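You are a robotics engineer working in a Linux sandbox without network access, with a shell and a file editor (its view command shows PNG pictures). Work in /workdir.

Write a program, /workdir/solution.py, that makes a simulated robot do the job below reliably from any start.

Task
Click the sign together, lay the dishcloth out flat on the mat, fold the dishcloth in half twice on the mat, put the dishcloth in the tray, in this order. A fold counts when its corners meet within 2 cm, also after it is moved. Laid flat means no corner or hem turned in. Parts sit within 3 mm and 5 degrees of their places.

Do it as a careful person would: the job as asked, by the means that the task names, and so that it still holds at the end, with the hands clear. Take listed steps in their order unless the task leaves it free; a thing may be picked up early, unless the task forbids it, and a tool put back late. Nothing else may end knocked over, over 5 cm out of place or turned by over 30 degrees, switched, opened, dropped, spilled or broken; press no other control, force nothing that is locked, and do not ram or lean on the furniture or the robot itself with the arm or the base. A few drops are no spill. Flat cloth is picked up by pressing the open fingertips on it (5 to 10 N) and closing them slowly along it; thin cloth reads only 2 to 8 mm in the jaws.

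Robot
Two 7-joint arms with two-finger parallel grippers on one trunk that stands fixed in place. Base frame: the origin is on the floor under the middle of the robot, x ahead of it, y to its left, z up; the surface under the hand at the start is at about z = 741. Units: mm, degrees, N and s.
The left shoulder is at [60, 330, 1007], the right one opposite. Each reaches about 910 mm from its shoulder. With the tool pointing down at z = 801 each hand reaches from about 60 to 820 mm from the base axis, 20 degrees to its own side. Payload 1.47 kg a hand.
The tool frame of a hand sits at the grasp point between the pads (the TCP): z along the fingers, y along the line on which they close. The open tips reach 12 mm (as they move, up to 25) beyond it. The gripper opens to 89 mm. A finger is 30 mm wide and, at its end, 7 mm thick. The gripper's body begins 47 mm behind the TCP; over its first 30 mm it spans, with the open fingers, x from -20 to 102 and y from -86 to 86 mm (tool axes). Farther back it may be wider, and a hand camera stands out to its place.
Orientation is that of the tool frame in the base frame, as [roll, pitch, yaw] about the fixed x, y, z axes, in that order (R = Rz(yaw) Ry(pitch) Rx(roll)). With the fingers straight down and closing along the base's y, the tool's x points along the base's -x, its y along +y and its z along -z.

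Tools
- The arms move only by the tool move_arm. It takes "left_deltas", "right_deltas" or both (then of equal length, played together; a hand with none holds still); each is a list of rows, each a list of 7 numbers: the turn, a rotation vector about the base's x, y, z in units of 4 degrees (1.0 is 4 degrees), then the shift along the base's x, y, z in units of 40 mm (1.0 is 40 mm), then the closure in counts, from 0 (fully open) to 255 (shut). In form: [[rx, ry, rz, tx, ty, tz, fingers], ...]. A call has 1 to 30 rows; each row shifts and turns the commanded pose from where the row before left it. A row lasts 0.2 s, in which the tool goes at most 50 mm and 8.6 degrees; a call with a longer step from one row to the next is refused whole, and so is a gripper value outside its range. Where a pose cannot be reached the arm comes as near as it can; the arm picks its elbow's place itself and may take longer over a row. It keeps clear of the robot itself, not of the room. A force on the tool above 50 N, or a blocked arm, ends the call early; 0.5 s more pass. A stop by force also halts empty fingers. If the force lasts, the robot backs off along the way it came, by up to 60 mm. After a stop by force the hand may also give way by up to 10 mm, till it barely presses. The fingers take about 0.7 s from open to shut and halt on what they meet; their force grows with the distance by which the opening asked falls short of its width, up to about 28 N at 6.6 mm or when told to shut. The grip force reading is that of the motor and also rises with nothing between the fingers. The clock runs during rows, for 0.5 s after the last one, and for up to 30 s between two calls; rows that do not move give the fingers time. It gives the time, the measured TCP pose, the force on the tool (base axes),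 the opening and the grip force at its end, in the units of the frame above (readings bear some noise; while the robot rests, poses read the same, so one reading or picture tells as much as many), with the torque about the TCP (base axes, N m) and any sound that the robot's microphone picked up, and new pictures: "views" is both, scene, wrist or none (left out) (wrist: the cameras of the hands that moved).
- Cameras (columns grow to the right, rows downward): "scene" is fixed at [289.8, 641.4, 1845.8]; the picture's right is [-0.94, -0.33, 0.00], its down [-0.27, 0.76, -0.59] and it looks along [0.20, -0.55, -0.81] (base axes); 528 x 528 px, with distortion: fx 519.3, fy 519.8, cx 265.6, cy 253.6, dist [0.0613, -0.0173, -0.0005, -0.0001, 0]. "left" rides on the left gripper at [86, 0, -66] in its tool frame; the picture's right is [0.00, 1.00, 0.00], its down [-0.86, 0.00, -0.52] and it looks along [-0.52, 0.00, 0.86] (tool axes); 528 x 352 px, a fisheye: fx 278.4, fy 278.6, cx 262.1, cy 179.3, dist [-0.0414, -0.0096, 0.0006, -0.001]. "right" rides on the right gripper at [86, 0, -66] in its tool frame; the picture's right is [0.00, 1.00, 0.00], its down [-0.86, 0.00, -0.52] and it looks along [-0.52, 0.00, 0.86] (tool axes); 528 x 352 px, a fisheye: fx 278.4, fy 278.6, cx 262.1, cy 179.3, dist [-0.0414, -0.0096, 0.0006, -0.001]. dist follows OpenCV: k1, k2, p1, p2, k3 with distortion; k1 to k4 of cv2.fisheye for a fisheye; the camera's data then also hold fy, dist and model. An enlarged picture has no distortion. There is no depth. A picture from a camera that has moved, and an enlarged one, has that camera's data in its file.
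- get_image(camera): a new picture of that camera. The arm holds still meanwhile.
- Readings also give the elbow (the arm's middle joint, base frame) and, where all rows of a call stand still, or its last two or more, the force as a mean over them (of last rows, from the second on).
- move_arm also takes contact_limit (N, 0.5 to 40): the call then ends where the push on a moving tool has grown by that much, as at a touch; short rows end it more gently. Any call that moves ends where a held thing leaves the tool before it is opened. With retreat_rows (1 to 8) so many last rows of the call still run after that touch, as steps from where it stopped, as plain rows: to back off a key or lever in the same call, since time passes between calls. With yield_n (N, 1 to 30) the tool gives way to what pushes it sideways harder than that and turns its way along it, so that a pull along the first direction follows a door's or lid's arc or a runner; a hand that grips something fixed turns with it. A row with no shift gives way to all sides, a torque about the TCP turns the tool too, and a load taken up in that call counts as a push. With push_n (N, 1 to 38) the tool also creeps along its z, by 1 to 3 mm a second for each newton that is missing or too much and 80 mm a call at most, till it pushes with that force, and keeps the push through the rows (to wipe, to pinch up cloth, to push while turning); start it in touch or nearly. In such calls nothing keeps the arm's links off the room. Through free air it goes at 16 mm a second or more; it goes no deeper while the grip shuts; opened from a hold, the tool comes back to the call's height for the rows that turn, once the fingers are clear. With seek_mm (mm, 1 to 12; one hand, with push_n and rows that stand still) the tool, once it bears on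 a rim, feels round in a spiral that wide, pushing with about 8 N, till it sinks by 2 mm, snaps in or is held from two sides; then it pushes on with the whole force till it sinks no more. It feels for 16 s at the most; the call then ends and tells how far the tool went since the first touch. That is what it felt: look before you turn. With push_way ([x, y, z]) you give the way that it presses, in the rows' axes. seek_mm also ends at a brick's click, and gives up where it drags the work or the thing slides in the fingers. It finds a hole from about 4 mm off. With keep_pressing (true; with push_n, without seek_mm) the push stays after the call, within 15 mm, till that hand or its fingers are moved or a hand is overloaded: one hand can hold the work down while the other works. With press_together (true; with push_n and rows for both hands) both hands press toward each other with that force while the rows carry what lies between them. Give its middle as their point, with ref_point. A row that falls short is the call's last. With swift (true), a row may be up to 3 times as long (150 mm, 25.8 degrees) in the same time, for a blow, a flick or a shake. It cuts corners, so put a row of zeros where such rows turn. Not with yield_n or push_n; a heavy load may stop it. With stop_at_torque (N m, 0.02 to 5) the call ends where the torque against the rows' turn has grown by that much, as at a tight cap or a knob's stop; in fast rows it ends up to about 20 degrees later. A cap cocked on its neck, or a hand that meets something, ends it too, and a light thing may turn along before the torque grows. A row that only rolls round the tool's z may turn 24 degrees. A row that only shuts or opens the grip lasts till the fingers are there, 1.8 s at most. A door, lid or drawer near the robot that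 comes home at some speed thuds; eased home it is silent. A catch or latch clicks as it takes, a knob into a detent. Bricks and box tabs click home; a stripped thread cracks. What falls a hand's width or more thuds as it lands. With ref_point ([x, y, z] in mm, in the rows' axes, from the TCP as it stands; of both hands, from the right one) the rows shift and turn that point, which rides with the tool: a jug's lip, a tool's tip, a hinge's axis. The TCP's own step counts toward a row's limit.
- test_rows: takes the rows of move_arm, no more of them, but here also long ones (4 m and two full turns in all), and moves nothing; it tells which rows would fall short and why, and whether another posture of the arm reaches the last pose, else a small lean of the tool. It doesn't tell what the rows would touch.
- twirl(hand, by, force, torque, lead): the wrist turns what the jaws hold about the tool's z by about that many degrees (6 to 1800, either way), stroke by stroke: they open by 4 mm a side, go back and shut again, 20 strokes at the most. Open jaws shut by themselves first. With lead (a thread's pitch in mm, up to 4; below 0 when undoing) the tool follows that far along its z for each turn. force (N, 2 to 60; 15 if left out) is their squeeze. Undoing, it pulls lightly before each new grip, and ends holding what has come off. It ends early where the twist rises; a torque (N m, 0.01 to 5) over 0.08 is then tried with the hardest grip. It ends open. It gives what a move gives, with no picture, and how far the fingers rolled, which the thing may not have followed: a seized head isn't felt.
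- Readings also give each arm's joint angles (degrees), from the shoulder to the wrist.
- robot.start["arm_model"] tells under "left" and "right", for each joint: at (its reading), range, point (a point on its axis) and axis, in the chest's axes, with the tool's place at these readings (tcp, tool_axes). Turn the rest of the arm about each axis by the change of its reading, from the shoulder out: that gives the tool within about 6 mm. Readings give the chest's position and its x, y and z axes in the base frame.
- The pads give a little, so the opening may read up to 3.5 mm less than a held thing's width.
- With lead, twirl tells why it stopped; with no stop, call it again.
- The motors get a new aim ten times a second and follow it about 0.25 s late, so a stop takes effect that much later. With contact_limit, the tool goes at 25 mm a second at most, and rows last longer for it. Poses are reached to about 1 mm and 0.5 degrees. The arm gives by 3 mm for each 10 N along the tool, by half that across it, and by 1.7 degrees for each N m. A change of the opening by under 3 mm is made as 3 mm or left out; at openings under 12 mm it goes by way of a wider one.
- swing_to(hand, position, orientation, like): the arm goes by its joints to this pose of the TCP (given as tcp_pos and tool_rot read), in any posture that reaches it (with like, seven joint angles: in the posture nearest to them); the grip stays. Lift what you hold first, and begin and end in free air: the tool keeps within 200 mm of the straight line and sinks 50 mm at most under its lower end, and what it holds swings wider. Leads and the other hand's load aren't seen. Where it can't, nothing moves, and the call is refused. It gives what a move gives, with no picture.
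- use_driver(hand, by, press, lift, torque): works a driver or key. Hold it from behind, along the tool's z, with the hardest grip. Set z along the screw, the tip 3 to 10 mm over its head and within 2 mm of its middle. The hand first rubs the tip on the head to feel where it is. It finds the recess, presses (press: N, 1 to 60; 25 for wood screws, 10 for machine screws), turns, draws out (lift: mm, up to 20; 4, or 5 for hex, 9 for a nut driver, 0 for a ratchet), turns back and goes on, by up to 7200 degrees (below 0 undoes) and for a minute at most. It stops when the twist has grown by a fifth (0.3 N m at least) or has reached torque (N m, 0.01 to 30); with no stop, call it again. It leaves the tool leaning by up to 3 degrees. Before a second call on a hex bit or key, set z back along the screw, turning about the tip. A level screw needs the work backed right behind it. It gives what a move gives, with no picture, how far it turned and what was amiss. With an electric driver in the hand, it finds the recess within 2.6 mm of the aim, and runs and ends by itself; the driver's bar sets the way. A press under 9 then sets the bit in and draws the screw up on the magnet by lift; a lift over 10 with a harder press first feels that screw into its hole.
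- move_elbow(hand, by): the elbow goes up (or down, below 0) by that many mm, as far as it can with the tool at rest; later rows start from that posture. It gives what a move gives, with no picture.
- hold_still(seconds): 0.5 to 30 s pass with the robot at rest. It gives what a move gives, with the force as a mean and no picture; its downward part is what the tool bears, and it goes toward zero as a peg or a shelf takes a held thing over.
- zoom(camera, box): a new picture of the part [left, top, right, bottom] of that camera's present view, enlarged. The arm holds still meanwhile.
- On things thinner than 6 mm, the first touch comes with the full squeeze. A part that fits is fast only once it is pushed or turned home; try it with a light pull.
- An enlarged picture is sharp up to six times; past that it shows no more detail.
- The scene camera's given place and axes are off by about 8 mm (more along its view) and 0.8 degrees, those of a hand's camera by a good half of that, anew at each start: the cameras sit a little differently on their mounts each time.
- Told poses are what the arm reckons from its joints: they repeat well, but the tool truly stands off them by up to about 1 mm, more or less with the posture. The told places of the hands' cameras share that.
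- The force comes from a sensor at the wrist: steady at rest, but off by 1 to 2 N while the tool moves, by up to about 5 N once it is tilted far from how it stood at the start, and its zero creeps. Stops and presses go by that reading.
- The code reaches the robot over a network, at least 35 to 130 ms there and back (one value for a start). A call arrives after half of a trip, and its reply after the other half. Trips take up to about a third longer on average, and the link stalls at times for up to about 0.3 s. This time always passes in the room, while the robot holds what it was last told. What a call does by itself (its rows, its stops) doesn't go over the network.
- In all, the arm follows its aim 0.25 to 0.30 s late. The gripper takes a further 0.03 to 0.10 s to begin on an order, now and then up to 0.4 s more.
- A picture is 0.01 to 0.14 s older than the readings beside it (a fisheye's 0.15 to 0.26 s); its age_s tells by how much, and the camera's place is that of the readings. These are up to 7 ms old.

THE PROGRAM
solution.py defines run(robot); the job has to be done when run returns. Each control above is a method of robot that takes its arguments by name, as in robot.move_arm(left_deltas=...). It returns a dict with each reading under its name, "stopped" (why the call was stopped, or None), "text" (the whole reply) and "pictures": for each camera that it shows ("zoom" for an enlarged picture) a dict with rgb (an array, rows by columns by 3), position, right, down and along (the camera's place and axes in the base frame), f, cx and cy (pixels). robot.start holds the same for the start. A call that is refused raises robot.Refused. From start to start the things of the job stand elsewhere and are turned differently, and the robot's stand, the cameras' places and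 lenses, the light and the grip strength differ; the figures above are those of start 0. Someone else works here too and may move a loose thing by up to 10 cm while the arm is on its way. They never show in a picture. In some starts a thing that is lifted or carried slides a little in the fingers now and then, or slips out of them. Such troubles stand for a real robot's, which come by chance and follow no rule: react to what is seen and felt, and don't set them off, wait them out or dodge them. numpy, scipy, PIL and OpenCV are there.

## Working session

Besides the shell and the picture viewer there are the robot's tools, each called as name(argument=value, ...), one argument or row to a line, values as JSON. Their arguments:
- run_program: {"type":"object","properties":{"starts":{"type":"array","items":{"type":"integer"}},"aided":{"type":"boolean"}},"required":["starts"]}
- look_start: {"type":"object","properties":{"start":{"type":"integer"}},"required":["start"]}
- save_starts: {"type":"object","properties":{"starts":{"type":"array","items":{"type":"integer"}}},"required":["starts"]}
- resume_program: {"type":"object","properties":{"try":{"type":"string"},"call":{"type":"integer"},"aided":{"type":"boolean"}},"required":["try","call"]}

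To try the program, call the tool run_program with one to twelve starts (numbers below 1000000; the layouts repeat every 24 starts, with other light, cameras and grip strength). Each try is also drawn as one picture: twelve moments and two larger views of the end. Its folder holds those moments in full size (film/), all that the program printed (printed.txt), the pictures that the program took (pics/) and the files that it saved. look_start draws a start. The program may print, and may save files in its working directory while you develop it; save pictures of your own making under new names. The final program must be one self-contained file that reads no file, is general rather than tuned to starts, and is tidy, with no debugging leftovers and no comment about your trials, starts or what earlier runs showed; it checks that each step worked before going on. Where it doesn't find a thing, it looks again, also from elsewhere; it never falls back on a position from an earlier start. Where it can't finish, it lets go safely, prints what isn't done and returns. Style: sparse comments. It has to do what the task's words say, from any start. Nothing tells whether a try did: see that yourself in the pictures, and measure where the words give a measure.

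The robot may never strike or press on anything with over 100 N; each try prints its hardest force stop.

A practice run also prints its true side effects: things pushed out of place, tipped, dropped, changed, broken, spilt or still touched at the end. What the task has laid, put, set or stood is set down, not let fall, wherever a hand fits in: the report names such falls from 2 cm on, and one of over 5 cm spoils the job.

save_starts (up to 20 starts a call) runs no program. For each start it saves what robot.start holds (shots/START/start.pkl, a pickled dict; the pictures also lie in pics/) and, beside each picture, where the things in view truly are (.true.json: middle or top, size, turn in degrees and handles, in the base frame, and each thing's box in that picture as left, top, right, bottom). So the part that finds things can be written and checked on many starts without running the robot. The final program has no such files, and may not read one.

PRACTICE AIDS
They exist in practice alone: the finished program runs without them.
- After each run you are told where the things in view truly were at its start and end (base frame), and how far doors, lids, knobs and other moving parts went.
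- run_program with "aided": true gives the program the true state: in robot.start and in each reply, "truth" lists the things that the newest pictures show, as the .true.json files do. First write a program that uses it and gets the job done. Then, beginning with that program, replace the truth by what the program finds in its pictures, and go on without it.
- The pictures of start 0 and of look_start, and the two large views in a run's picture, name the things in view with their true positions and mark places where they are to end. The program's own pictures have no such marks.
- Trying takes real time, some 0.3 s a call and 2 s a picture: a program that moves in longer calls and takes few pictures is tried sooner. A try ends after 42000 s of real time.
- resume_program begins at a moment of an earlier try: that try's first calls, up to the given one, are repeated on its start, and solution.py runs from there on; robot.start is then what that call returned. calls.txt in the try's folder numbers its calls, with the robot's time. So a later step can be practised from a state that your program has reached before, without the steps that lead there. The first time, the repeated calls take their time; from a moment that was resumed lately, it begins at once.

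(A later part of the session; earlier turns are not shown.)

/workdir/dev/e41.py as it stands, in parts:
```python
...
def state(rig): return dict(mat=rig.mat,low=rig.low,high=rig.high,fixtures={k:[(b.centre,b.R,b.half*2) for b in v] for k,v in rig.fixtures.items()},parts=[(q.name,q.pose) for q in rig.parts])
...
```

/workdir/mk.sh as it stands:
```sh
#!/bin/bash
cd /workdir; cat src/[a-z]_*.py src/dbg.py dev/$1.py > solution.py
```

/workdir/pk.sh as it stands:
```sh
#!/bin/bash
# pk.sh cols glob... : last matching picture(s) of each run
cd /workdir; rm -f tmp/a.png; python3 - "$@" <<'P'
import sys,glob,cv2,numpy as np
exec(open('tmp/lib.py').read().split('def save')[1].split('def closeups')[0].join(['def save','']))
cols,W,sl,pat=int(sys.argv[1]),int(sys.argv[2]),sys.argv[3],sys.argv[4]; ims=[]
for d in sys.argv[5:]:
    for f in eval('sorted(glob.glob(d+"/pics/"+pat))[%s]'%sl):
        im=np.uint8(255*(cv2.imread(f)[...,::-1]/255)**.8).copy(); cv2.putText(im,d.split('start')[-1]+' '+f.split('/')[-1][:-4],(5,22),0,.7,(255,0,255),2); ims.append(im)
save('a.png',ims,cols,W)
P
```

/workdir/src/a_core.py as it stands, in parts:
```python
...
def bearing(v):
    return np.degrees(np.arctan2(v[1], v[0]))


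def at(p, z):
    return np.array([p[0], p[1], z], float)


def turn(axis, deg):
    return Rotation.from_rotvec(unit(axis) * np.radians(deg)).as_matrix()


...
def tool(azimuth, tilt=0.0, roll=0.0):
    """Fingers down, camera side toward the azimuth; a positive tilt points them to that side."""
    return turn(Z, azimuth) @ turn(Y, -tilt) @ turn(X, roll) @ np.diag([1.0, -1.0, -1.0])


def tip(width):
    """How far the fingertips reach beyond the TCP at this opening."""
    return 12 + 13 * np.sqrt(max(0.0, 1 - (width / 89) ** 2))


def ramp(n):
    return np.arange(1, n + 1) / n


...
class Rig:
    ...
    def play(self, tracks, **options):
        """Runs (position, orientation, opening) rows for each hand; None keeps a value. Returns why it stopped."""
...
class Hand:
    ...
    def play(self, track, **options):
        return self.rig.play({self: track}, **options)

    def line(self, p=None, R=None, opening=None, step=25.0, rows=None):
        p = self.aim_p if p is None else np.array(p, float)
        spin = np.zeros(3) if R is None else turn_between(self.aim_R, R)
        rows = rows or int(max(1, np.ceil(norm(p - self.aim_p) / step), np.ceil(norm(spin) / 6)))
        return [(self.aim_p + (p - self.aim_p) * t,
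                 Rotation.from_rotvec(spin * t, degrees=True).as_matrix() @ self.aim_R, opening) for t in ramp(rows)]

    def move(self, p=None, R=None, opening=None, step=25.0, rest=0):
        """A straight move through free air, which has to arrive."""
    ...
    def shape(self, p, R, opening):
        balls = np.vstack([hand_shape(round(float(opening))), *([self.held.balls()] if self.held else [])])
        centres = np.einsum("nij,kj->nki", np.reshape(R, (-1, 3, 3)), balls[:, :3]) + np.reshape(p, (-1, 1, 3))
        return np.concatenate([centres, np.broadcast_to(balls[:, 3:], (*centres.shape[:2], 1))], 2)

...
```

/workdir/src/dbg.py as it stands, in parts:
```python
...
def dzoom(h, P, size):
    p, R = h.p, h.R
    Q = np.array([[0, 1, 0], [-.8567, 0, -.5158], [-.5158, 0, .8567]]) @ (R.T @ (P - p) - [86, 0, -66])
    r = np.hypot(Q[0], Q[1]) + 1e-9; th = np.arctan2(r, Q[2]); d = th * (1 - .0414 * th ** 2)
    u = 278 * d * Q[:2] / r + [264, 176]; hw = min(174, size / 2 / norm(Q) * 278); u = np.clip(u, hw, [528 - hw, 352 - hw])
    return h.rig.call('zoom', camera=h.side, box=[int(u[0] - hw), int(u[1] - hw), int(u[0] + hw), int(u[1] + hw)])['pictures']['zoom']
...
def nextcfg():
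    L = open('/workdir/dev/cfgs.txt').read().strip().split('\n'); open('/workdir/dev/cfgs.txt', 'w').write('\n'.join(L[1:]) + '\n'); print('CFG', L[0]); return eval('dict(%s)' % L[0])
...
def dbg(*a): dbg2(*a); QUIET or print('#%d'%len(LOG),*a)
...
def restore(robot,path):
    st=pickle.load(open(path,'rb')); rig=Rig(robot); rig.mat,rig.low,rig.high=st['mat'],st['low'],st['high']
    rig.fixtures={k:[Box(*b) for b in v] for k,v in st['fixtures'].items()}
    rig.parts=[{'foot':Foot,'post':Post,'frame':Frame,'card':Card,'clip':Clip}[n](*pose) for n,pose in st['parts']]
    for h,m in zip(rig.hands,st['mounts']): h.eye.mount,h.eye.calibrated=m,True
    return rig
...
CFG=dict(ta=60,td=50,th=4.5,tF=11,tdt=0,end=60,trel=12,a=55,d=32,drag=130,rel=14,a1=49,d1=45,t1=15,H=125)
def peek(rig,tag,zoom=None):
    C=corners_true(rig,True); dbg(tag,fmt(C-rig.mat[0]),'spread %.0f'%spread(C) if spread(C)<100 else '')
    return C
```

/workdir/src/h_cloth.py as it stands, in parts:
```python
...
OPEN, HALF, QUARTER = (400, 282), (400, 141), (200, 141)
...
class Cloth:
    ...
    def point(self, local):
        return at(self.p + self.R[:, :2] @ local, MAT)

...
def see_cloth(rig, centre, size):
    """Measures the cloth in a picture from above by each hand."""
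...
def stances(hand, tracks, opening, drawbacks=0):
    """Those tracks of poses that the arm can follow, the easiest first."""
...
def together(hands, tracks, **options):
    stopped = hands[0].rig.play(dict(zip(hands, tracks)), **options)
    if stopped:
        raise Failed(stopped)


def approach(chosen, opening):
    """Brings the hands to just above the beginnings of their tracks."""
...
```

```bash
cd /workdir && for r in 019 020 021 022 023 024 027 028 029 030 031 036 038; do echo == $r; cut -c1-170 runs/${r}_start12/printed.txt | head -14; done; cat dev/e17.py | head -40
```

```text
== 019
CFG w=80,F=6,n=16
start t 73.8 cloth [[297, 62, 743], [578, 53, 742], [581, 55, 744], [300, 59, 745]] 0.53 759.0 w 88.4 88.7 {}
pinch left [439.7, 27.1, 768.4] [-1.4, -0.6, 7.1] w 4.4
pinch right [435.8, -106.2, 768.8] [-0.7, 1.9, 6.1] w 4.1
f2 hang t 102.4 cloth [[249, 32, 751], [264, 56, 784], [265, 60, 788], [245, 46, 790]] 0.11 925.0 w 4.4 3.7 {}
f2 end t 107.2 cloth [[371, 22, 743], [405, 43, 742], [437, 54, 742], [404, 40, 745]] 0.24 781.0 w 4.1 3.1 {}
f2 done t 110.1 cloth [[372, 18, 743], [407, 38, 742], [440, 49, 742], [403, 36, 744]] 0.27 788.0 w 50.0 50.3 {}
[[-33.5  -17.25   0.25]
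 [  1.5    2.75  -0.75]
 [ 34.5   13.75  -0.75]
 [ -2.5    0.75   1.25]] 74.73954776421918
done t 115.9 cloth [[372, 18, 743], [407, 38, 742], [440, 49, 742], [403, 36, 744]] 0.27 788.0 w 88.7 88.7 {}
== 020
CFG w=66,F=9,n=20
start t 73.8 cloth [[297, 62, 743], [578, 53, 742], [581, 55, 744], [300, 59, 745]] 0.53 759.0 w 88.4 88.7 {}
pinch left [440.8, 27.3, 768.7] [-0.6, -0.4, 9.5] w 13.9
pinch right [437.8, -106.0, 767.6] [1.1, 0.0, 8.9] w 4.1
f2 hang t 99.2 cloth [[307, -5, 742], [308, -15, 743], [278, 49, 765], [260, 60, 783]] 0.12 908.0 w 13.6 3.7 {}
f2 end t 103.5 cloth [[347, -14, 744], [355, -20, 742], [409, 55, 742], [407, 57, 744]] 0.29 768.0 w 13.6 4.1 {}
f2 done t 107.1 cloth [[340, -16, 744], [346, -22, 742], [414, 58, 742], [412, 58, 744]] 0.33 763.0 w 50.0 50.0 {}
[[-38.  -35.5   1. ]
 [-32.  -41.5  -1. ]
 [ 36.   38.5  -1. ]
 [ 34.   38.5   1. ]] 104.9952379872535
done t 113.8 cloth [[340, -16, 744], [346, -22, 742], [414, 58, 742], [412, 58, 744]] 0.33 763.0 w 88.7 88.7 {}
== 021
CFG seq=[(50,7,8),(50,7,8)]
start t 73.8 cloth [[297, 62, 743], [578, 53, 742], [581, 55, 744], [300, 59, 745]] 0.53 759.0 w 88.4 88.7 {}
 t 88.7 right [440.3, 36.5, 767.9] [-179.9, 0.3, -90.0] F [-0.1, -0.1, 8.0] T [-0.01, 0.04, 0.0] w 2.4 27.6 q [45.7, 27.9, -1.9, 115.1, 1.7, 36.7, 132.7] stop None
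 t 100.3 right [438.7, 35.3, 768.2] [-179.9, 0.4, -90.0] F [1.6, 0.2, 7.1] T [-0.01, 0.0, 0.0] w 5.4 3.6 q [45.8, 27.5, -1.9, 115.8, 1.8, 36.4, 132.6] stop None
 t 101.6 right [437.1, 33.6, 793.4] [179.7, 0.0, -90.0] F [-0.2, 0.1, -0.1] T [-0.02, -0.02, -0.01] w 2.4 27.3 q [46.0, 24.4, -2.2, 115.5, 1.6, 40.4, 132.8] stop None
 t 103.9 right [436.7, 33.8, 913.1] [179.7, 0.0, -90.0] F [0.1, 0.2, -0.1] T [-0.02, 0.02, -0.01] w 2.4 28.3 q [46.1, 13.3, -2.4, 109.5, 0.8, 57.5, 133.4] stop None
up t 103.9 cloth [[305, 69, 744], [560, 67, 742], [423, 63, 769], [421, 50, 766]] 0.38 905.0 w 88.4 2.4 {}
== 022
CFG seq=[(55,13,16)],a=35
start t 73.8 cloth [[297, 62, 743], [578, 53, 742], [581, 55, 744], [300, 59, 745]] 0.53 759.0 w 88.4 88.7 {}
STOP stopped in row 19 (right hand): the held thing left the tool; the commanded pose is now the measured one
 t 90.0 right [440.8, 24.6, 768.6] [-179.6, 0.9, -89.9] F [-0.1, -0.7, 2.4] T [0.02, 0.04, 0.01] w 11.9 0.1 q [43.8, 26.4, -0.9, 117.8, 1.3, 35.0, 131.8] stop stopped in 
 t 91.4 right [440.7, 24.4, 797.5] [-179.5, 0.9, -89.9] F [0.5, -0.3, -0.7] T [0.03, 0.08, 0.0] w 4.1 5.6 q [43.9, 22.7, -1.1, 117.6, 1.2, 38.8, 131.9] stop None
 t 93.7 right [440.7, 24.4, 917.7] [-179.5, 0.9, -89.9] F [0.1, -0.2, -0.1] T [0.02, 0.01, 0.0] w 4.1 5.2 q [43.9, 11.6, -1.2, 111.1, 0.7, 56.4, 132.3] stop None
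up t 93.7 cloth [[312, 76, 744], [572, 66, 742], [430, 119, 820], [469, 77, 788]] 0.41 905.0 w 88.4 4.1 {}
== 023
CFG p=(50,7,8),lift=[(0,40),(20,80),(40,120)]
start t 73.8 cloth [[297, 62, 743], [578, 53, 742], [581, 55, 744], [300, 59, 745]] 0.53 759.0 w 88.4 88.7 {}
 t 93.0 right [436.5, -120.0, 769.5] [-179.7, 0.2, -90.1] F [-0.5, -0.1, 6.9] T [0.13, -0.01, 0.01] w 5.1 3.6 q [25.5, 13.9, 3.5, 137.5, -1.7, 28.3, 120.4] stop None
 t 95.2 right [434.7, -120.3, 805.3] [179.9, -0.1, -90.0] F [0.0, 0.0, 0.1] T [0.0, 0.0, 0.01] w 3.7 27.5 q [25.4, 8.4, 3.8, 136.9, -1.0, 34.9, 120.0] stop None
up t 95.2 cloth [[294, 27, 743], [572, 25, 742], [573, 25, 744], [301, 21, 744]] 0.45 800.0 w 88.4 3.7 {}
 t 97.1 right [434.0, -140.9, 845.8] [179.9, -0.1, -90.1] F [-0.1, 0.1, -0.2] T [-0.01, 0.0, 0.01] w 3.7 28.1 q [24.0, 1.3, 2.9, 137.4, -0.1, 41.4, 117.0] stop None
up t 97.1 cloth [[301, -17, 743], [537, 6, 742], [537, 6, 744], [309, -21, 744]] 0.34 840.0 w 88.4 3.7 {}
 t 99.0 right [433.7, -161.2, 886.1] [180.0, -0.1, -90.0] F [0.2, 0.0, -0.4] T [-0.01, 0.03, 0.0] w 3.7 27.9 q [22.6, -4.9, 1.7, 136.7, 0.1, 48.3, 114.3] stop None
up t 99.0 cloth [[315, -70, 743], [497, -50, 742], [497, -50, 744], [324, -71, 744]] 0.2 879.0 w 88.4 3.7 {}
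== 024
CFG w=55,F=7,a=62
start t 64.4 cloth [[341, -250, 743], [343, -243, 742], [355, 155, 742], [350, 151, 743]] 0.53 755.0 w 88.7 88.7 {}
 t 77.4 right [410.6, -47.5, 767.9] [179.9, 0.3, 178.5] F [-0.3, 0.2, 7.5] T [-0.02, 0.07, -0.03] w 3.1 27.9 q [34.5, 16.8, 4.2, 133.3, -2.7, 29.6, -137.6] stop None
 t 81.8 right [407.3, -48.8, 978.6] [-179.8, 0.1, 178.5] F [0.3, 0.0, -0.6] T [0.01, 0.04, -0.01] w 3.1 28.3 q [32.8, -4.6, 6.1, 120.1, 0.3, 64.6, -139.7] stop None
hang t 81.8 cloth [[338, -40, 789], [388, -61, 773], [364, -39, 768], [366, -39, 775]] 0.07 977.0 w 88.7 3.1 {}
end t 91.7 cloth [[335, 15, 744], [392, 41, 742], [359, 64, 742], [359, 60, 744]] 0.28 772.0 w 88.7 3.1 {}
done t 94.6 cloth [[335, 14, 743], [392, 39, 742], [359, 62, 742], [359, 59, 744]] 0.29 776.0 w 88.7 49.6 {}
[[-26.25 -29.5    0.25]
 [ 30.75  -4.5   -0.75]
 [ -2.25  18.5   -0.75]
 [ -2.25  15.5    1.25]] 62.24949798994366
== 027
CFG e=55,lift=[(10,40),(10,75)]
start t 64.4 cloth [[341, -250, 743], [343, -243, 742], [355, 155, 742], [350, 151, 743]] 0.53 755.0 w 88.7 88.7 {}
 t 73.8 right [473.3, 95.6, 765.3] [179.9, 0.2, -91.5] F [-1.2, -1.7, 8.0] T [0.0, 0.26, 0.05] w 50.3 1.8 q [46.8, 38.4, -1.2, 97.5, 1.4, 44.1, 136.3] stop None
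 t 77.1 right [450.2, 96.8, 767.2] [-179.8, 0.3, -91.6] F [1.6, -0.3, 8.0] T [-0.02, 0.02, 0.0] w 2.4 28.3 q [48.7, 35.5, -1.3, 102.2, 1.1, 41.9, 138.4] stop None
 t 78.8 right [457.6, 94.8, 801.9] [179.9, -0.2, -91.6] F [-0.1, 0.1, -0.1] T [-0.03, -0.02, -0.01] w 2.0 28.0 q [48.3, 32.8, -1.6, 100.0, 1.2, 47.5, 137.8] stop None
up t 78.8 cloth [[346, -243, 743], [347, -236, 742], [353, 159, 742], [367, 159, 744]] 0.5 798.0 w 88.7 2.0 {}
 t 80.5 right [456.7, 95.2, 837.1] [179.9, -0.2, -91.6] F [0.3, -0.3, -0.3] T [0.04, 0.06, 0.0] w 2.0 27.9 q [48.5, 29.5, -1.8, 98.9, 1.1, 51.8, 137.9] stop None
up t 80.5 cloth [[347, -230, 743], [349, -225, 742], [378, 172, 742], [400, 167, 744]] 0.46 832.0 w 88.7 2.0 {}
== 028
CFG e=65,d=24,r=0,lift=(-5,65,25),go=1,w=55,a=80,dep=22,up=15,a1=62,dep1=22,rel=10,t1=0,H=130
start t 64.4 cloth [[341, -250, 743], [343, -243, 742], [355, 155, 742], [350, 151, 743]] 0.53 755.0 w 88.7 88.7 {}
 t 73.5 right [481.1, 85.3, 767.4] [180.0, 0.1, -91.5] F [-0.2, -0.5, 7.7] T [-0.05, 0.24, 0.01] w 34.3 0.8 q [45.8, 37.9, -1.4, 98.1, 1.4, 44.0, 135.1] stop None
 t 76.7 right [465.3, 86.6, 767.4] [-179.5, 0.3, -91.4] F [2.6, 0.2, 6.6] T [-0.07, 0.08, 0.01] w 2.0 27.8 q [47.2, 35.9, -1.5, 101.6, 1.1, 41.9, 136.5] stop None
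 t 79.5 right [458.0, 85.6, 827.3] [180.0, 24.9, -91.4] F [-0.1, -0.5, 0.2] T [0.02, -0.01, 0.03] w 2.0 27.5 q [26.9, 23.1, 17.0, 118.8, 28.5, 24.3, 108.4] stop None
up t 79.5 cloth [[356, -220, 743], [358, -213, 742], [386, 184, 742], [384, 173, 744]] 0.45 844.0 w 88.7 2.0 {}
 t 84.8 left [432.1, 126.3, 782.7] [-134.9, 0.1, 178.6] F [0.3, 2.7, 0.9] T [-0.08, 0.0, 0.07] w 54.7 0.0 q [9.8, 14.3, 2.5, 140.7, 75.3, 45.3, 125.5] stop None
 t 87.4 left [432.7, 146.6, 779.6] [-134.9, -0.1, 178.6] F [-0.3, -0.1, 0.1] T [0.03, -0.02, 0.05] w 3.1 3.9 q [8.0, 14.5, 0.9, 140.9, 73.1, 47.0, 124.5] stop None
held t 92.9 cloth [[356, -218, 743], [357, -211, 742], [409, 147, 757], [396, 145, 773]] 0.45 791.0 w 3.1 29.9 {}
 t 97.8 left [418.2, -39.5, 910.5] [-157.7, 0.0, 178.7] F [-0.1, 0.0, 0.2] T [0.03, -0.01, 0.0] w 3.1 3.8 q [117.5, 50.7, -94.3, 121.6, 76.6, 75.5, 172.2] stop None
mid t 97.8 cloth [[356, -218, 743], [357, -211, 742], [397, -30, 890], [382, -40, 904]] 0.28 904.0 w 3.1 29.9 {}
 t 99.0 left [415.3, -74.3, 907.0] [-160.4, 0.3, 178.3] F [0.1, 0.1, -0.6] T [-0.02, 0.03, 0.01] w 3.1 4.0 q [113.1, 76.6, -102.7, 115.6, 92.0, 96.8, 175.5] stop None
end t 99.0 cloth [[356, -218, 743], [357, -211, 742], [394, -64, 887], [379, -74, 901]] 0.26 901.0 w 3.1 29.9 {}
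done t 102.8 cloth [[356, -218, 743], [357, -211, 742], [369, -40, 762], [350, -75, 768]] 0.28 776.0 w 88.7 29.9 {}
== 029
start t 35.1 cloth [[292, -247, 742], [573, -251, 742], [584, 148, 742], [306, 155, 742]] 1.0 744.0 w 88.7 88.4 {}
pinch right [434.3, -226.8, 767.1] [-0.4, 0.7, 5.7] w 2.4
pinch left [446.0, 128.9, 767.3] [0.2, 0.5, 7.0] w 2.4
f1 hang t 59.6 cloth [[590, -257, 769], [593, -250, 767], [607, 150, 767], [605, 145, 765]] 0.1 908.0 w 2.4 2.4 {}
f1 end t 63.9 cloth [[461, -256, 743], [464, -250, 744], [476, 151, 743], [477, 147, 742]] 0.52 761.0 w 2.4 2.4 {}
f1 done t 66.9 cloth [[462, -256, 743], [465, -249, 744], [477, 151, 743], [477, 147, 742]] 0.54 760.0 w 50.0 50.0 {}
[-3. -7. -1.] [ 0. -4. -1.]
done t 69.9 cloth [[462, -256, 743], [465, -249, 744], [477, 151, 743], [477, 147, 742]] 0.54 760.0 w 88.7 88.7 {}
== 030
CFG e=65,d=24,lift=(0,-20,62,12,-25),go=1,w=60,tw=0,t0=45,a=65,dep=24,z=6,up=15,a1=62,dep1=22,rel=10,t1=0,H=130
start t 69.9 cloth [[462, -256, 743], [465, -249, 744], [477, 151, 743], [477, 147, 742]] 0.54 760.0 w 88.7 88.7 {}
 t 77.3 right [345.5, 88.8, 766.5] [-179.5, 0.1, -92.0] F [0.4, -1.4, 6.5] T [-0.06, -0.14, -0.03] w 34.3 0.8 q [56.9, 24.9, -1.1, 120.5, 0.2, 34.3, 147.7] stop None
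 t 80.5 right [360.1, 89.9, 767.1] [-179.8, 0.3, -91.9] F [-1.9, 0.2, 7.1] T [-0.06, 0.02, 0.0] w 2.4 12.9 q [55.5, 26.1, -1.1, 118.3, 0.9, 35.3, 145.7] stop None
 t 83.4 right [370.9, 61.9, 822.6] [154.4, 10.9, -97.1] F [0.4, 0.3, 0.6] T [-0.03, -0.02, 0.06] w 2.4 12.7 q [34.0, 24.1, 8.2, 111.9, 27.2, 57.2, 118.9] stop None
up t 83.4 cloth [[462, -253, 743], [466, -246, 744], [438, 152, 743], [440, 148, 742]] 0.46 826.0 w 88.7 2.4 {}
 t 88.4 left [372.9, 123.3, 784.4] [135.0, 0.2, -2.1] F [-0.1, 3.4, 0.0] T [-0.08, 0.0, 0.02] w 59.8 0.0 q [8.5, 6.7, 6.9, 151.1, 79.7, 43.6, -57.6] stop None
 t 91.5 left [374.0, 145.7, 781.5] [134.9, 0.1, -2.2] F [-0.8, -1.4, 1.8] T [-0.05, 0.0, 0.0] w 3.1 7.2 q [6.2, 6.9, 4.7, 151.5, 76.7, 45.5, -59.2] stop None
held t 96.8 cloth [[466, -249, 743], [470, -241, 744], [427, 157, 746], [410, 149, 742]] 0.49 789.0 w 2.4 30.3 {}
 t 100.3 left [388.0, -41.5, 910.9] [157.5, 0.1, -2.0] F [-0.1, 0.1, -0.1] T [0.0, 0.0, 0.02] w 2.4 4.7 q [17.0, 0.5, 26.9, 131.4, 28.5, 36.2, 20.5] stop None
mid t 100.3 cloth [[467, -248, 743], [471, -240, 744], [446, -26, 872], [360, 30, 764]] 0.34 894.0 w 2.4 30.3 {}
 t 103.9 left [403.0, -229.0, 777.9] [-180.0, 0.0, -1.9] F [0.0, -0.5, 1.8] T [0.02, -0.1, 0.02] w 2.4 4.6 q [48.1, 50.1, 15.0, 76.1, -13.9, 55.6, 64.0] stop None
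end t 103.9 cloth [[464, -248, 742], [468, -240, 744], [461, -231, 759], [342, -100, 785]] 0.26 785.0 w 2.4 30.3 {}
done t 108.6 cloth [[467, -247, 743], [470, -239, 744], [461, -235, 751], [341, -98, 784]] 0.26 784.0 w 88.7 30.3 {}
== 031
CFG e=65,d=24,lift=(0,-22,68,14,35),go=1,w=60,tw=-20,t0=45,a=58,dep=26,z=12,up=15,a1=62,dep1=22,rel=10,t1=0,H=130
start t 69.9 cloth [[462, -256, 743], [465, -249, 744], [477, 151, 743], [477, 147, 742]] 0.54 760.0 w 88.7 88.7 {}
 t 78.7 right [345.3, 89.1, 766.9] [-179.8, 0.0, -92.1] F [0.5, -2.0, 6.7] T [-0.02, -0.11, -0.03] w 34.3 0.7 q [55.9, 25.0, -0.1, 120.2, -0.2, 34.6, 148.1] stop None
 t 81.9 right [360.7, 90.1, 767.1] [-179.8, 0.1, -91.9] F [-2.1, -0.3, 6.7] T [0.01, -0.02, -0.01] w 2.4 10.8 q [54.7, 26.3, -0.3, 117.9, 0.1, 35.6, 146.3] stop None
 t 84.7 right [345.7, 59.7, 825.7] [-144.3, 11.4, -84.0] F [0.0, -0.4, 0.5] T [-0.03, 0.06, 0.03] w 2.4 10.7 q [132.2, 29.0, -73.9, 148.3, -20.2, -5.3, 175.8] stop None
up t 84.7 cloth [[461, -253, 743], [465, -246, 744], [433, 150, 744], [434, 147, 742]] 0.47 822.0 w 88.7 2.4 {}
 t 89.7 left [362.1, 120.1, 788.0] [134.9, -20.1, -2.0] F [-1.0, 3.5, -0.3] T [-0.13, -0.01, -0.01] w 59.8 0.0 q [108.6, -54.2, -101.7, 169.4, 16.9, -17.7, -33.7] stop No
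 t 92.8 left [369.1, 141.9, 785.9] [134.9, -20.1, -1.9] F [-0.5, 0.3, -0.3] T [-0.06, -0.04, 0.06] w 0.0 21.0 q [102.8, -53.0, -101.9, 169.0, 15.4, -12.5, -35.8] stop Non
held t 98.3 cloth [[461, -253, 743], [465, -246, 744], [407, 134, 743], [410, 133, 742]] 0.46 787.0 w 0.0 30.3 {}
 t 101.9 left [388.1, -42.8, 913.0] [157.8, 0.0, -1.9] F [0.1, 0.3, -0.1] T [-0.02, 0.03, 0.01] w 0.0 20.5 q [90.4, 0.7, -46.5, 130.9, 28.8, 36.9, 20.5] stop None
mid t 101.9 cloth [[461, -253, 743], [465, -246, 744], [407, 134, 743], [410, 133, 742]] 0.46 787.0 w 0.0 30.3 {}
 t 105.4 left [402.3, -228.6, 777.1] [179.9, 0.1, -2.0] F [-0.4, 0.3, 0.5] T [-0.04, -0.04, 0.01] w 0.0 20.7 q [82.4, 55.5, -36.4, 75.1, 34.4, 60.3, 39.1] stop None
end t 105.4 cloth [[461, -253, 743], [465, -246, 744], [407, 134, 743], [410, 133, 742]] 0.46 787.0 w 0.0 30.3 {}
done t 110.3 cloth [[461, -253, 743], [465, -246, 744], [407, 134, 743], [410, 133, 742]] 0.46 787.0 w 88.7 30.3 {}
== 036
CFG y=-54,d=36,th=4,F=10,dt=0,Lh=180,end=70,rel=12
start t 97.0 cloth [[457, -247, 742], [461, -240, 744], [446, -263, 742], [455, -251, 757]] 0.28 761.0 w 88.7 88.7 {}
lever 11.2 t0 4.49 z 765.7
lever 5.5 t0 4.28 z 765.9
 t 107.9 right [389.1, -85.5, 768.2] [176.1, -0.6, 0.3] F [-0.3, 2.9, 8.7] T [-0.04, 0.0, -0.01] w 11.9 27.8 q [29.5, 12.1, 7.8, 139.7, -10.1, 30.5, 45.7] stop None
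 t 112.7 right [386.3, -132.7, 982.4] [-179.9, -0.3, 0.0] F [0.5, 0.1, 0.0] T [-0.01, 0.08, 0.0] w 3.7 5.0 q [23.9, -17.9, 6.7, 132.5, 2.2, 65.0, 29.3] stop None
hang t 112.7 cloth [[452, -124, 770], [453, -126, 781], [415, -142, 777], [436, -142, 801]] 0.07 984.0 w 88.7 3.7 {}
 t 119.0 right [273.4, -449.3, 1018.6] [179.9, 0.1, -93.2] F [0.2, 0.1, -0.5] T [-0.01, 0.04, 0.01] w 3.7 4.8 q [-15.3, -48.5, -9.8, 146.6, -7.3, 81.7, 72.4] stop None
hang t 119.0 cloth [[278, -514, 804], [275, -512, 815], [263, -486, 807], [261, -508, 834]] 0.07 1017.0 w 88.7 3.7 {}
 t 129.1 right [579.1, -464.5, 776.2] [-179.9, -0.2, -93.2] F [-0.9, -0.2, 3.8] T [-0.03, 0.05, 0.0] w 3.7 4.8 q [-8.1, 28.3, -6.8, 113.0, 4.9, 38.8, 75.4] stop None
end t 129.1 cloth [[403, -524, 747], [410, -524, 748], [397, -500, 748], [412, -518, 756]] 0.25 779.0 w 88.7 3.7 {}
done t 134.8 cloth [[403, -524, 747], [410, -524, 748], [397, -500, 748], [411, -519, 756]] 0.27 774.0 w 88.7 88.7 {}
[[-2.25 -7.25 -2.75]
 [ 4.75 -7.25 -1.75]
== 038
CFG a=50,d=38,th=4.5,F=11,dt=2,Lh=180,end=70,rel=12
start t 99.4 cloth [[472, -107, 743], [475, -100, 744], [478, -117, 744], [482, -103, 755]] 0.28 764.0 w 88.7 88.7 {}
lever 12.4 t0 4.86 z 766.3
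lever 10.9 t0 4.61 z 766.3
lever 8.2 t0 4.40 z 766.2
 t 112.2 right [430.1, -80.5, 768.9] [-173.6, -0.4, -0.2] F [-0.5, -2.9, 10.9] T [-0.03, -0.02, -0.01] w 4.1 6.7 q [29.6, 15.0, 3.3, 137.1, 10.5, 24.5, 23.5] stop None
 t 117.2 right [426.7, -37.2, 983.1] [180.0, 0.2, -0.1] F [0.3, 0.3, 0.0] T [-0.03, 0.05, -0.01] w 3.1 3.5 q [36.1, -0.6, 2.5, 114.9, 0.2, 65.8, 38.6] stop None
hang t 117.2 cloth [[468, -101, 743], [471, -96, 744], [458, -66, 967], [481, -55, 964]] 0.19 980.0 w 88.7 3.1 {}
 t 123.2 right [270.6, -437.6, 1017.4] [-179.8, -0.1, 85.9] F [0.3, 0.5, 0.2] T [-0.07, 0.06, 0.0] w 3.1 4.4 q [29.2, -64.8, -33.9, 145.3, -30.2, 94.7, -75.3] stop None
hang t 123.2 cloth [[340, -309, 742], [338, -316, 742], [300, -403, 998], [289, -383, 1005]] 0.19 1013.0 w 88.7 3.1 {}
 t 130.7 right [574.9, -458.7, 775.6] [179.8, 0.0, 86.0] F [-0.8, 0.6, 4.2] T [0.02, 0.09, 0.0] w 4.4 7.4 q [115.5, -44.9, -123.5, 111.2, -48.7, 51.6, -68.4] stop None
end t 130.7 cloth [[337, -353, 742], [339, -361, 741], [606, -426, 745], [592, -406, 771]] 0.36 814.0 w 88.7 4.4 {}
done t 136.4 cloth [[337, -352, 741], [339, -361, 741], [604, -415, 745], [602, -405, 753]] 0.37 815.0 w 88.7 88.4 {}
[[-133.5    31.25   -4.  ]
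def run(robot):
    b=Bot(robot); c=nextcfg()
    C=snap(b,'start'); M=np.array(b.truth('mat')[0]['top'])
    h='right'; w=c['w']
    b.swing(h,[400,-50,850],down(0))
    b.swing('left',[400,330,900],down(-90,50))
    A=(C[0]+C[1])[:2]/2; B=(C[2]+C[3])[:2]/2; ey=unit(B-A); ex=np.array([ey[1],-ey[0]])
    P=(A+B)/2+ex*c['a']; R=down(np.degrees(np.arctan2(ex[1],ex[0]))); g=gr(w); n=c.get('n',8)
    path(b,**{h:[(np.r_[P,743+tip(w)+k],R,g) for k in (50,30,15,6)]})
    path(b,**{h:[(None,None,g)]*5+[(None,None,g+(255-g)*(i+1)/n) for i in range(n)]+[(None,None,255)]*5},push_n=c['F']); b.show(h)
    b.zoom(h,b.pose(h)[0]-[0,0,20],200)
    S=np.r_[P,b.cmd[h][0][2]]; u=-ey; half=200; end=100; rel=7
    def go(pts,**kw): path(b,**{h:[(S+np.r_[u*x,z],None,255) for x,z in pts]},**kw)
    H=half+15; H1=half; H2=half-40; run=H2*0.9; lead=40*3.5; x0=end-w/2-run-lead-20
    go([(0,8*t) for t in (1,2,3)]+[(0,24+(H-24)*t) for t in np.arange(1,13)/12]+[(0,H)]*3); b.show(h)
    snap(b,'hang'); b.zoom('left',b.pose(h)[0]-[0,0,120],300); b.zoom(h,b.pose(h)[0]-[0,0,110],250)
    go([(x0*(1-np.cos(np.pi*t))/2,H) for t in np.arange(1,16)/15]+[(x0,H)]*4)
    K=np.array([(x0,H),(x0+20,H1),(x0+20+lead,H2),(x0+20+lead+run,rel)]); s=np.r_[0,np.cumsum(np.linalg.norm(np.diff(K,axis=0),axis=1))]
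    ss=np.linspace(0,s[-1],min(30,int(s[-1]/16))+1)[1:]
    go(list(zip(np.interp(ss,s,K[:,0]),np.interp(ss,s,K[:,1]))))
    snap(b,'end')
    path(b,**{h:[(b.cmd[h][0]+np.r_[u*x/2,0],None,gr(x)) for x in (10,20,30,40,50,50)]+[(b.cmd[h][0]+np.r_[u*25,z],None,None) for z in (10,25,50,80,110)]})
    C=snap(b,'done',M,400); print(C-C.mean(0),spread(C))
    b.move(h,[C[0,0]+20,C[0,1]-60,800],down(0,20),grip=0); b.zoom(h,C.mean(0)+[30,-30,0],200)
```

```bash
cd /workdir && tail -12 runs/066_start33/log.txt; tail -12 runs/066_start35/log.txt; cat > dev/e46.py <<'E'
def uncover(rig): pass
def scoop_seen(stance, outward, bite, thickness, force=11, dt=2.5, lev=5, steps=5, n=10, look=True):
    hand, opening, (p, R), axis = stance.hand, bite + 8, stance.track[0], np.cross(outward, Z)
    roll = np.degrees(thickness / (opening + 7))
    approach([stance], opening)
    hand.play(hand.line(R=turn(axis, -roll) @ R) + [(None, None, None)] * 3)
    idle, unloaded = hand.torque, hand.force
    def lever_now():
        load = hand.force - unloaded
        return (1000 * (hand.torque - idle) @ axis - tip(hand.width) * load @ outward) / max(load[2], 3), load
    for _ in range(5):
        together([hand], [[(None, turn(axis, -roll) @ R, None)] * 6], push_n=force)
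        lever, load = lever_now()
        dbg('lever %.1f roll %.2f' % (lever, roll), hand.p, load)
        if abs(lever - lev) < 3:
            break
        roll += (lev - lever) / 29
    start = hand.aim_p
    if look: dzoom(hand, hand.p - Z * 18, 90)
    sweep = [(start - outward * opening / 2 * t, turn(axis, -roll - dt * t) @ R, opening * (1 - t)) for t in ramp(n)]
    k=n//steps
    for i in range(steps):
        rows=sweep[i*k:i*k+k]+([(None,None,0)]*6 if i==steps-1 else [(None,None,None)]*2)
        together([hand], [[(None if p is None else at(p,hand.aim_p[2]),R_,w) for p,R_,w in rows]], push_n=force)
        lever,load=lever_now(); dbg('w',float(hand.width),'tipz %.1f'%(hand.p[2]-tip(hand.width)),'lever %.1f'%lever,load.round(1))
        if look: dzoom(hand, hand.p - Z * 18, 90)
    hand.move(hand.aim_p + Z * 30 - outward * 3, R, step=8)
    if look: dzoom(hand, hand.p - Z * 18, 120)
def run(robot):
    c=CFG; c.update(dict(F=11,dt=2.5,lev=5,steps=5,n=10,look=True)); c.update(nextcfg()); rig=restore(robot,'/workdir/runs/%s/state.pkl'%c['run'])
    strip=see_cloth(rig,rig.mat[0]-X*65,HALF); peek(rig,'start')
    hand, along, far = rig.left, strip.R[:, 0], -strip.R[:, 1]
    side = strip.edge(1, -1, 170) + c['a']
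    edge = strip.point((strip.edge(0, 1, side, 25), side))
    p = edge - along * (c['d'] / 2 - 4) + Z * tip(c['d'] + 8)
    choices = stances(hand, [[(p + along * d + Z * 2, tool(bearing(far) + spin)) for d in (0, 130, -230)] for spin in (0, 180)], 40)
    scoop_seen(choices[0], along, c['d'], 2.0,c['F'],c['dt'],c['lev'],c['steps'],c['n'],c['look'])
    hand.move(hand.aim_p+Z*50); peek(rig,'up')
E
./mk.sh e46; echo "run='066_start33'" > dev/cfgs.txt
```

```text
#113 slide [(5.8, '[125,-105,24]'), (2.2, '[-135,-105,24]')]
#133 open match 0.94 area 0.97 yaw 88.5 true [[-149,-202,1],[130,-200,1],[140,195,1],[-140,199,1]] err [[1,2],[1,-1],[-2,-3],[-1,0]]
#133 FLAT
#141 pinch [2.3, 2.9]
#156 strip match 0.93 area 0.99 yaw 88.0 true [[3,-208,2],[5,-198,3],[17,200,2],[18,195,1]] err [[-2,2],[0,12],[-4,-3],[-3,-8]]
#163 lever 5.7 roll 2.44 [406.   42.5 766. ]
#164 scoop 3.6
#168 dragged [[-11,-73,2],[-8,-63,3],[5,312,27],[3,325,0]] 
#170 turned [[-6,-60,2],[-4,-50,3],[-26,-4,21],[-26,20,30]] spread 87
#181 quarter match 0.89 area 0.99 yaw 90.0 true [[-6,-60,2],[-4,-50,3],[-19,-85,4],[-20,12,6]] err [[-4,22],[-2,32],[-17,-3],[-18,94]]
#182 done [[-6,-60,2],[-4,-50,3],[-19,-85,4],[-20,12,6]] spread 97
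#183 end
#118 slide [(3.0, '[160,-105,24]'), (14.4, '[-75,-114,28]')]
#139 open match 0.94 area 0.97 yaw 89.5 true [[-144,-207,1],[137,-205,1],[139,191,1],[-142,192,1]] err [[2,1],[-2,0],[-2,-3],[0,-1]]
#139 FLAT
#145 pinch [2.4, 2.4]
#160 strip match 0.93 area 0.98 yaw 90.0 true [[8,-211,2],[12,-205,3],[12,194,2],[13,192,1]] err [[-7,4],[-3,10],[-3,-3],[-2,-5]]
#167 lever 6.6 roll 2.44 [400.8 237.  766.2]
#168 scoop 3.2
#172 dragged [[-7,-84,2],[-3,-78,3],[5,285,69],[6,314,14]] 
#174 turned [[-7,-77,2],[-2,-70,3],[-27,-70,22],[-61,27,29]] 
#185 quarter match 0.91 area 0.97 yaw 86.0 true [[-7,-78,1],[-2,-70,3],[-33,-84,1],[-61,21,16]] err [[-7,-1],[-2,7],[-33,-7],[-61,98]]
#186 done [[-7,-78,1],[-2,-70,3],[-33,-84,1],[-61,21,16]] 
#188 end
```

resume_program(
  try="066_start33",
  call=156,
  aided=true,
)

```text
start 33: the program ran to its end; ended at 313 s after 40 calls; force stops 0; side effects: show towel is still touched; picture: runs/071_start33/film.png
truly, at the start (base frame, mm): card frame middle [617.0, -348.0, 769.0], turned 26.0 degrees; offer card middle [626.0, 85.0, 778.0], turned -78.0 degrees; header clip middle [719.0, 137.0, 755.0], turned -104.0 degrees; sign post middle [661.0, -264.0, 749.0], turned -124.0 degrees; sign post middle [740.0, -372.0, 749.0], turned -28.0 degrees; dishcloth middle [470.0, 277.0, 741.0], its own corners [[259.0, 416.0, 741.0], [270.0, 134.0, 741.0], [672.0, 145.0, 741.0], [661.0, 426.0, 741.0]], 100% lying open; mat top [440.0, -150.0, 741.0], turned -90.0 degrees; show tray top [560.0, -562.0, 744.0], turned -90.0 degrees; tray middle [560.0, -562.0, 771.0], turned -90.0 degrees
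truly, at the end (base frame, mm): card frame middle [617.0, -348.0, 769.0], turned 26.0 degrees; offer card middle [626.0, 85.0, 778.0], turned -78.0 degrees; header clip middle [719.0, 137.0, 755.0], turned -104.0 degrees; sign post middle [661.0, -264.0, 749.0], turned -124.0 degrees; sign post middle [740.0, -372.0, 749.0], turned -28.0 degrees; dishcloth middle [382.0, -129.0, 766.0], its own corners [[446.0, -327.0, 743.0], [447.0, -318.0, 744.0], [437.0, 36.0, 809.0], [424.0, 60.0, 777.0]], 45% lying open; mat top [440.0, -150.0, 741.0], turned -90.0 degrees; show tray top [560.0, -562.0, 744.0], turned -90.0 degrees; card block middle [625.0, 85.0, 750.0], turned -78.0 degrees; sign foot middle [665.0, -50.0, 752.0], turned -90.0 degrees; tray middle [560.0, -562.0, 771.0], turned -90.0 degrees
CFG run='066_start33'
#14 start [[3,-208,2],[5,-198,3],[17,200,2],[18,195,1]] 
#21 lever 10.2 roll 2.44 [406.5  42.2 765.8] [-2.7  2.2 11.1]
#22 lever 11.3 roll 2.26 [406.5  42.2 765.8] [-2.6  2.1 11.1]
#23 lever 10.5 roll 2.04 [406.5  42.2 765.8] [-2.6  2.1 11. ]
#24 lever 4.0 roll 1.85 [406.8  41.8 765.7] [-2.8  2.3 10.7]
#26 w 33.3 tipz 741.9 lever 5.5 [-0.8  3.8 10. ]
#28 w 23.9 tipz 742.3 lever -5.4 [ 1.2  4.5 10.3]
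#30 w 16.9 tipz 742.1 lever -5.9 [ 1.4  2.7 10.1]
#32 w 8.1 tipz 742.2 lever -7.2 [ 0.8  2.  11.3]
#34 w 3.6 tipz 741.9 lever -2.0 [0.9 2.  9.8]
#40 up [[6,-179,2],[7,-170,3],[-3,184,68],[-16,208,36]]
```

```bash
cd /workdir && rm -f tmp/a.png; ./pk.sh 4 1600 "-7:" "*_zoom.png" runs/071_start33
```

```text
(no output)
```

View /workdir/tmp/a.png

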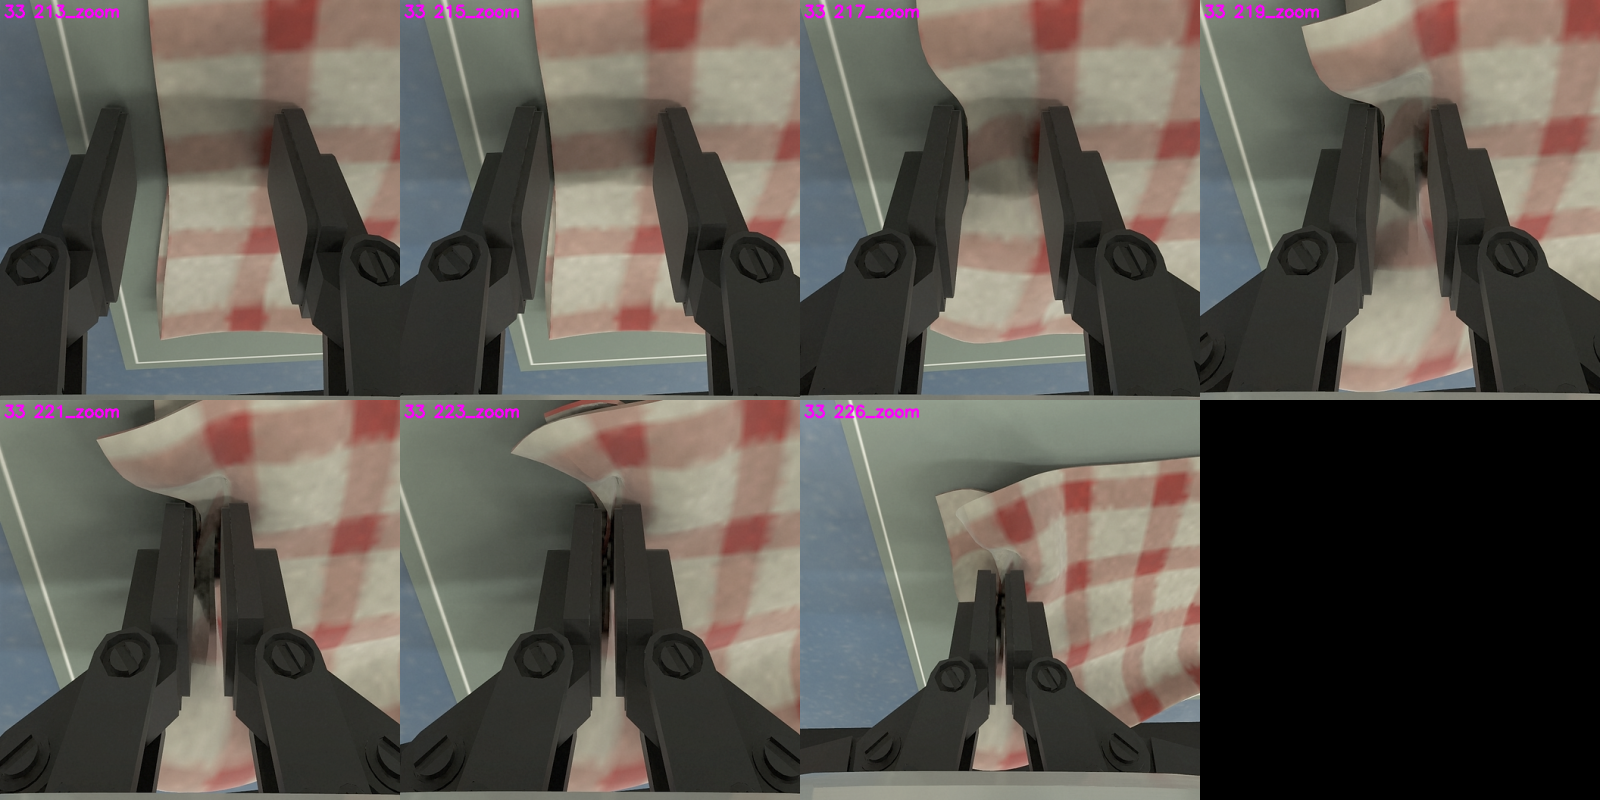

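```bash
cd /workdir && rm -f tmp/a.png; python3 - <<'E'
import cv2,numpy as np
ims=[cv2.imread('/workdir/runs/071_start33/pics/%d_zoom.png'%n) for n in (217,219,221,226)]
print(ims[0].shape)
ims=[cv2.resize((255*(i/255)**.6).astype(np.uint8)[:i.shape[0]*7//10,i.shape[1]//10:i.shape[1]*8//10],(640,640),interpolation=cv2.INTER_CUBIC) for i in ims]
cv2.imwrite('tmp/a.png',np.vstack([np.hstack(ims[:2]),np.hstack(ims[2:])]))
E
```

```text
(528, 528, 3)
```

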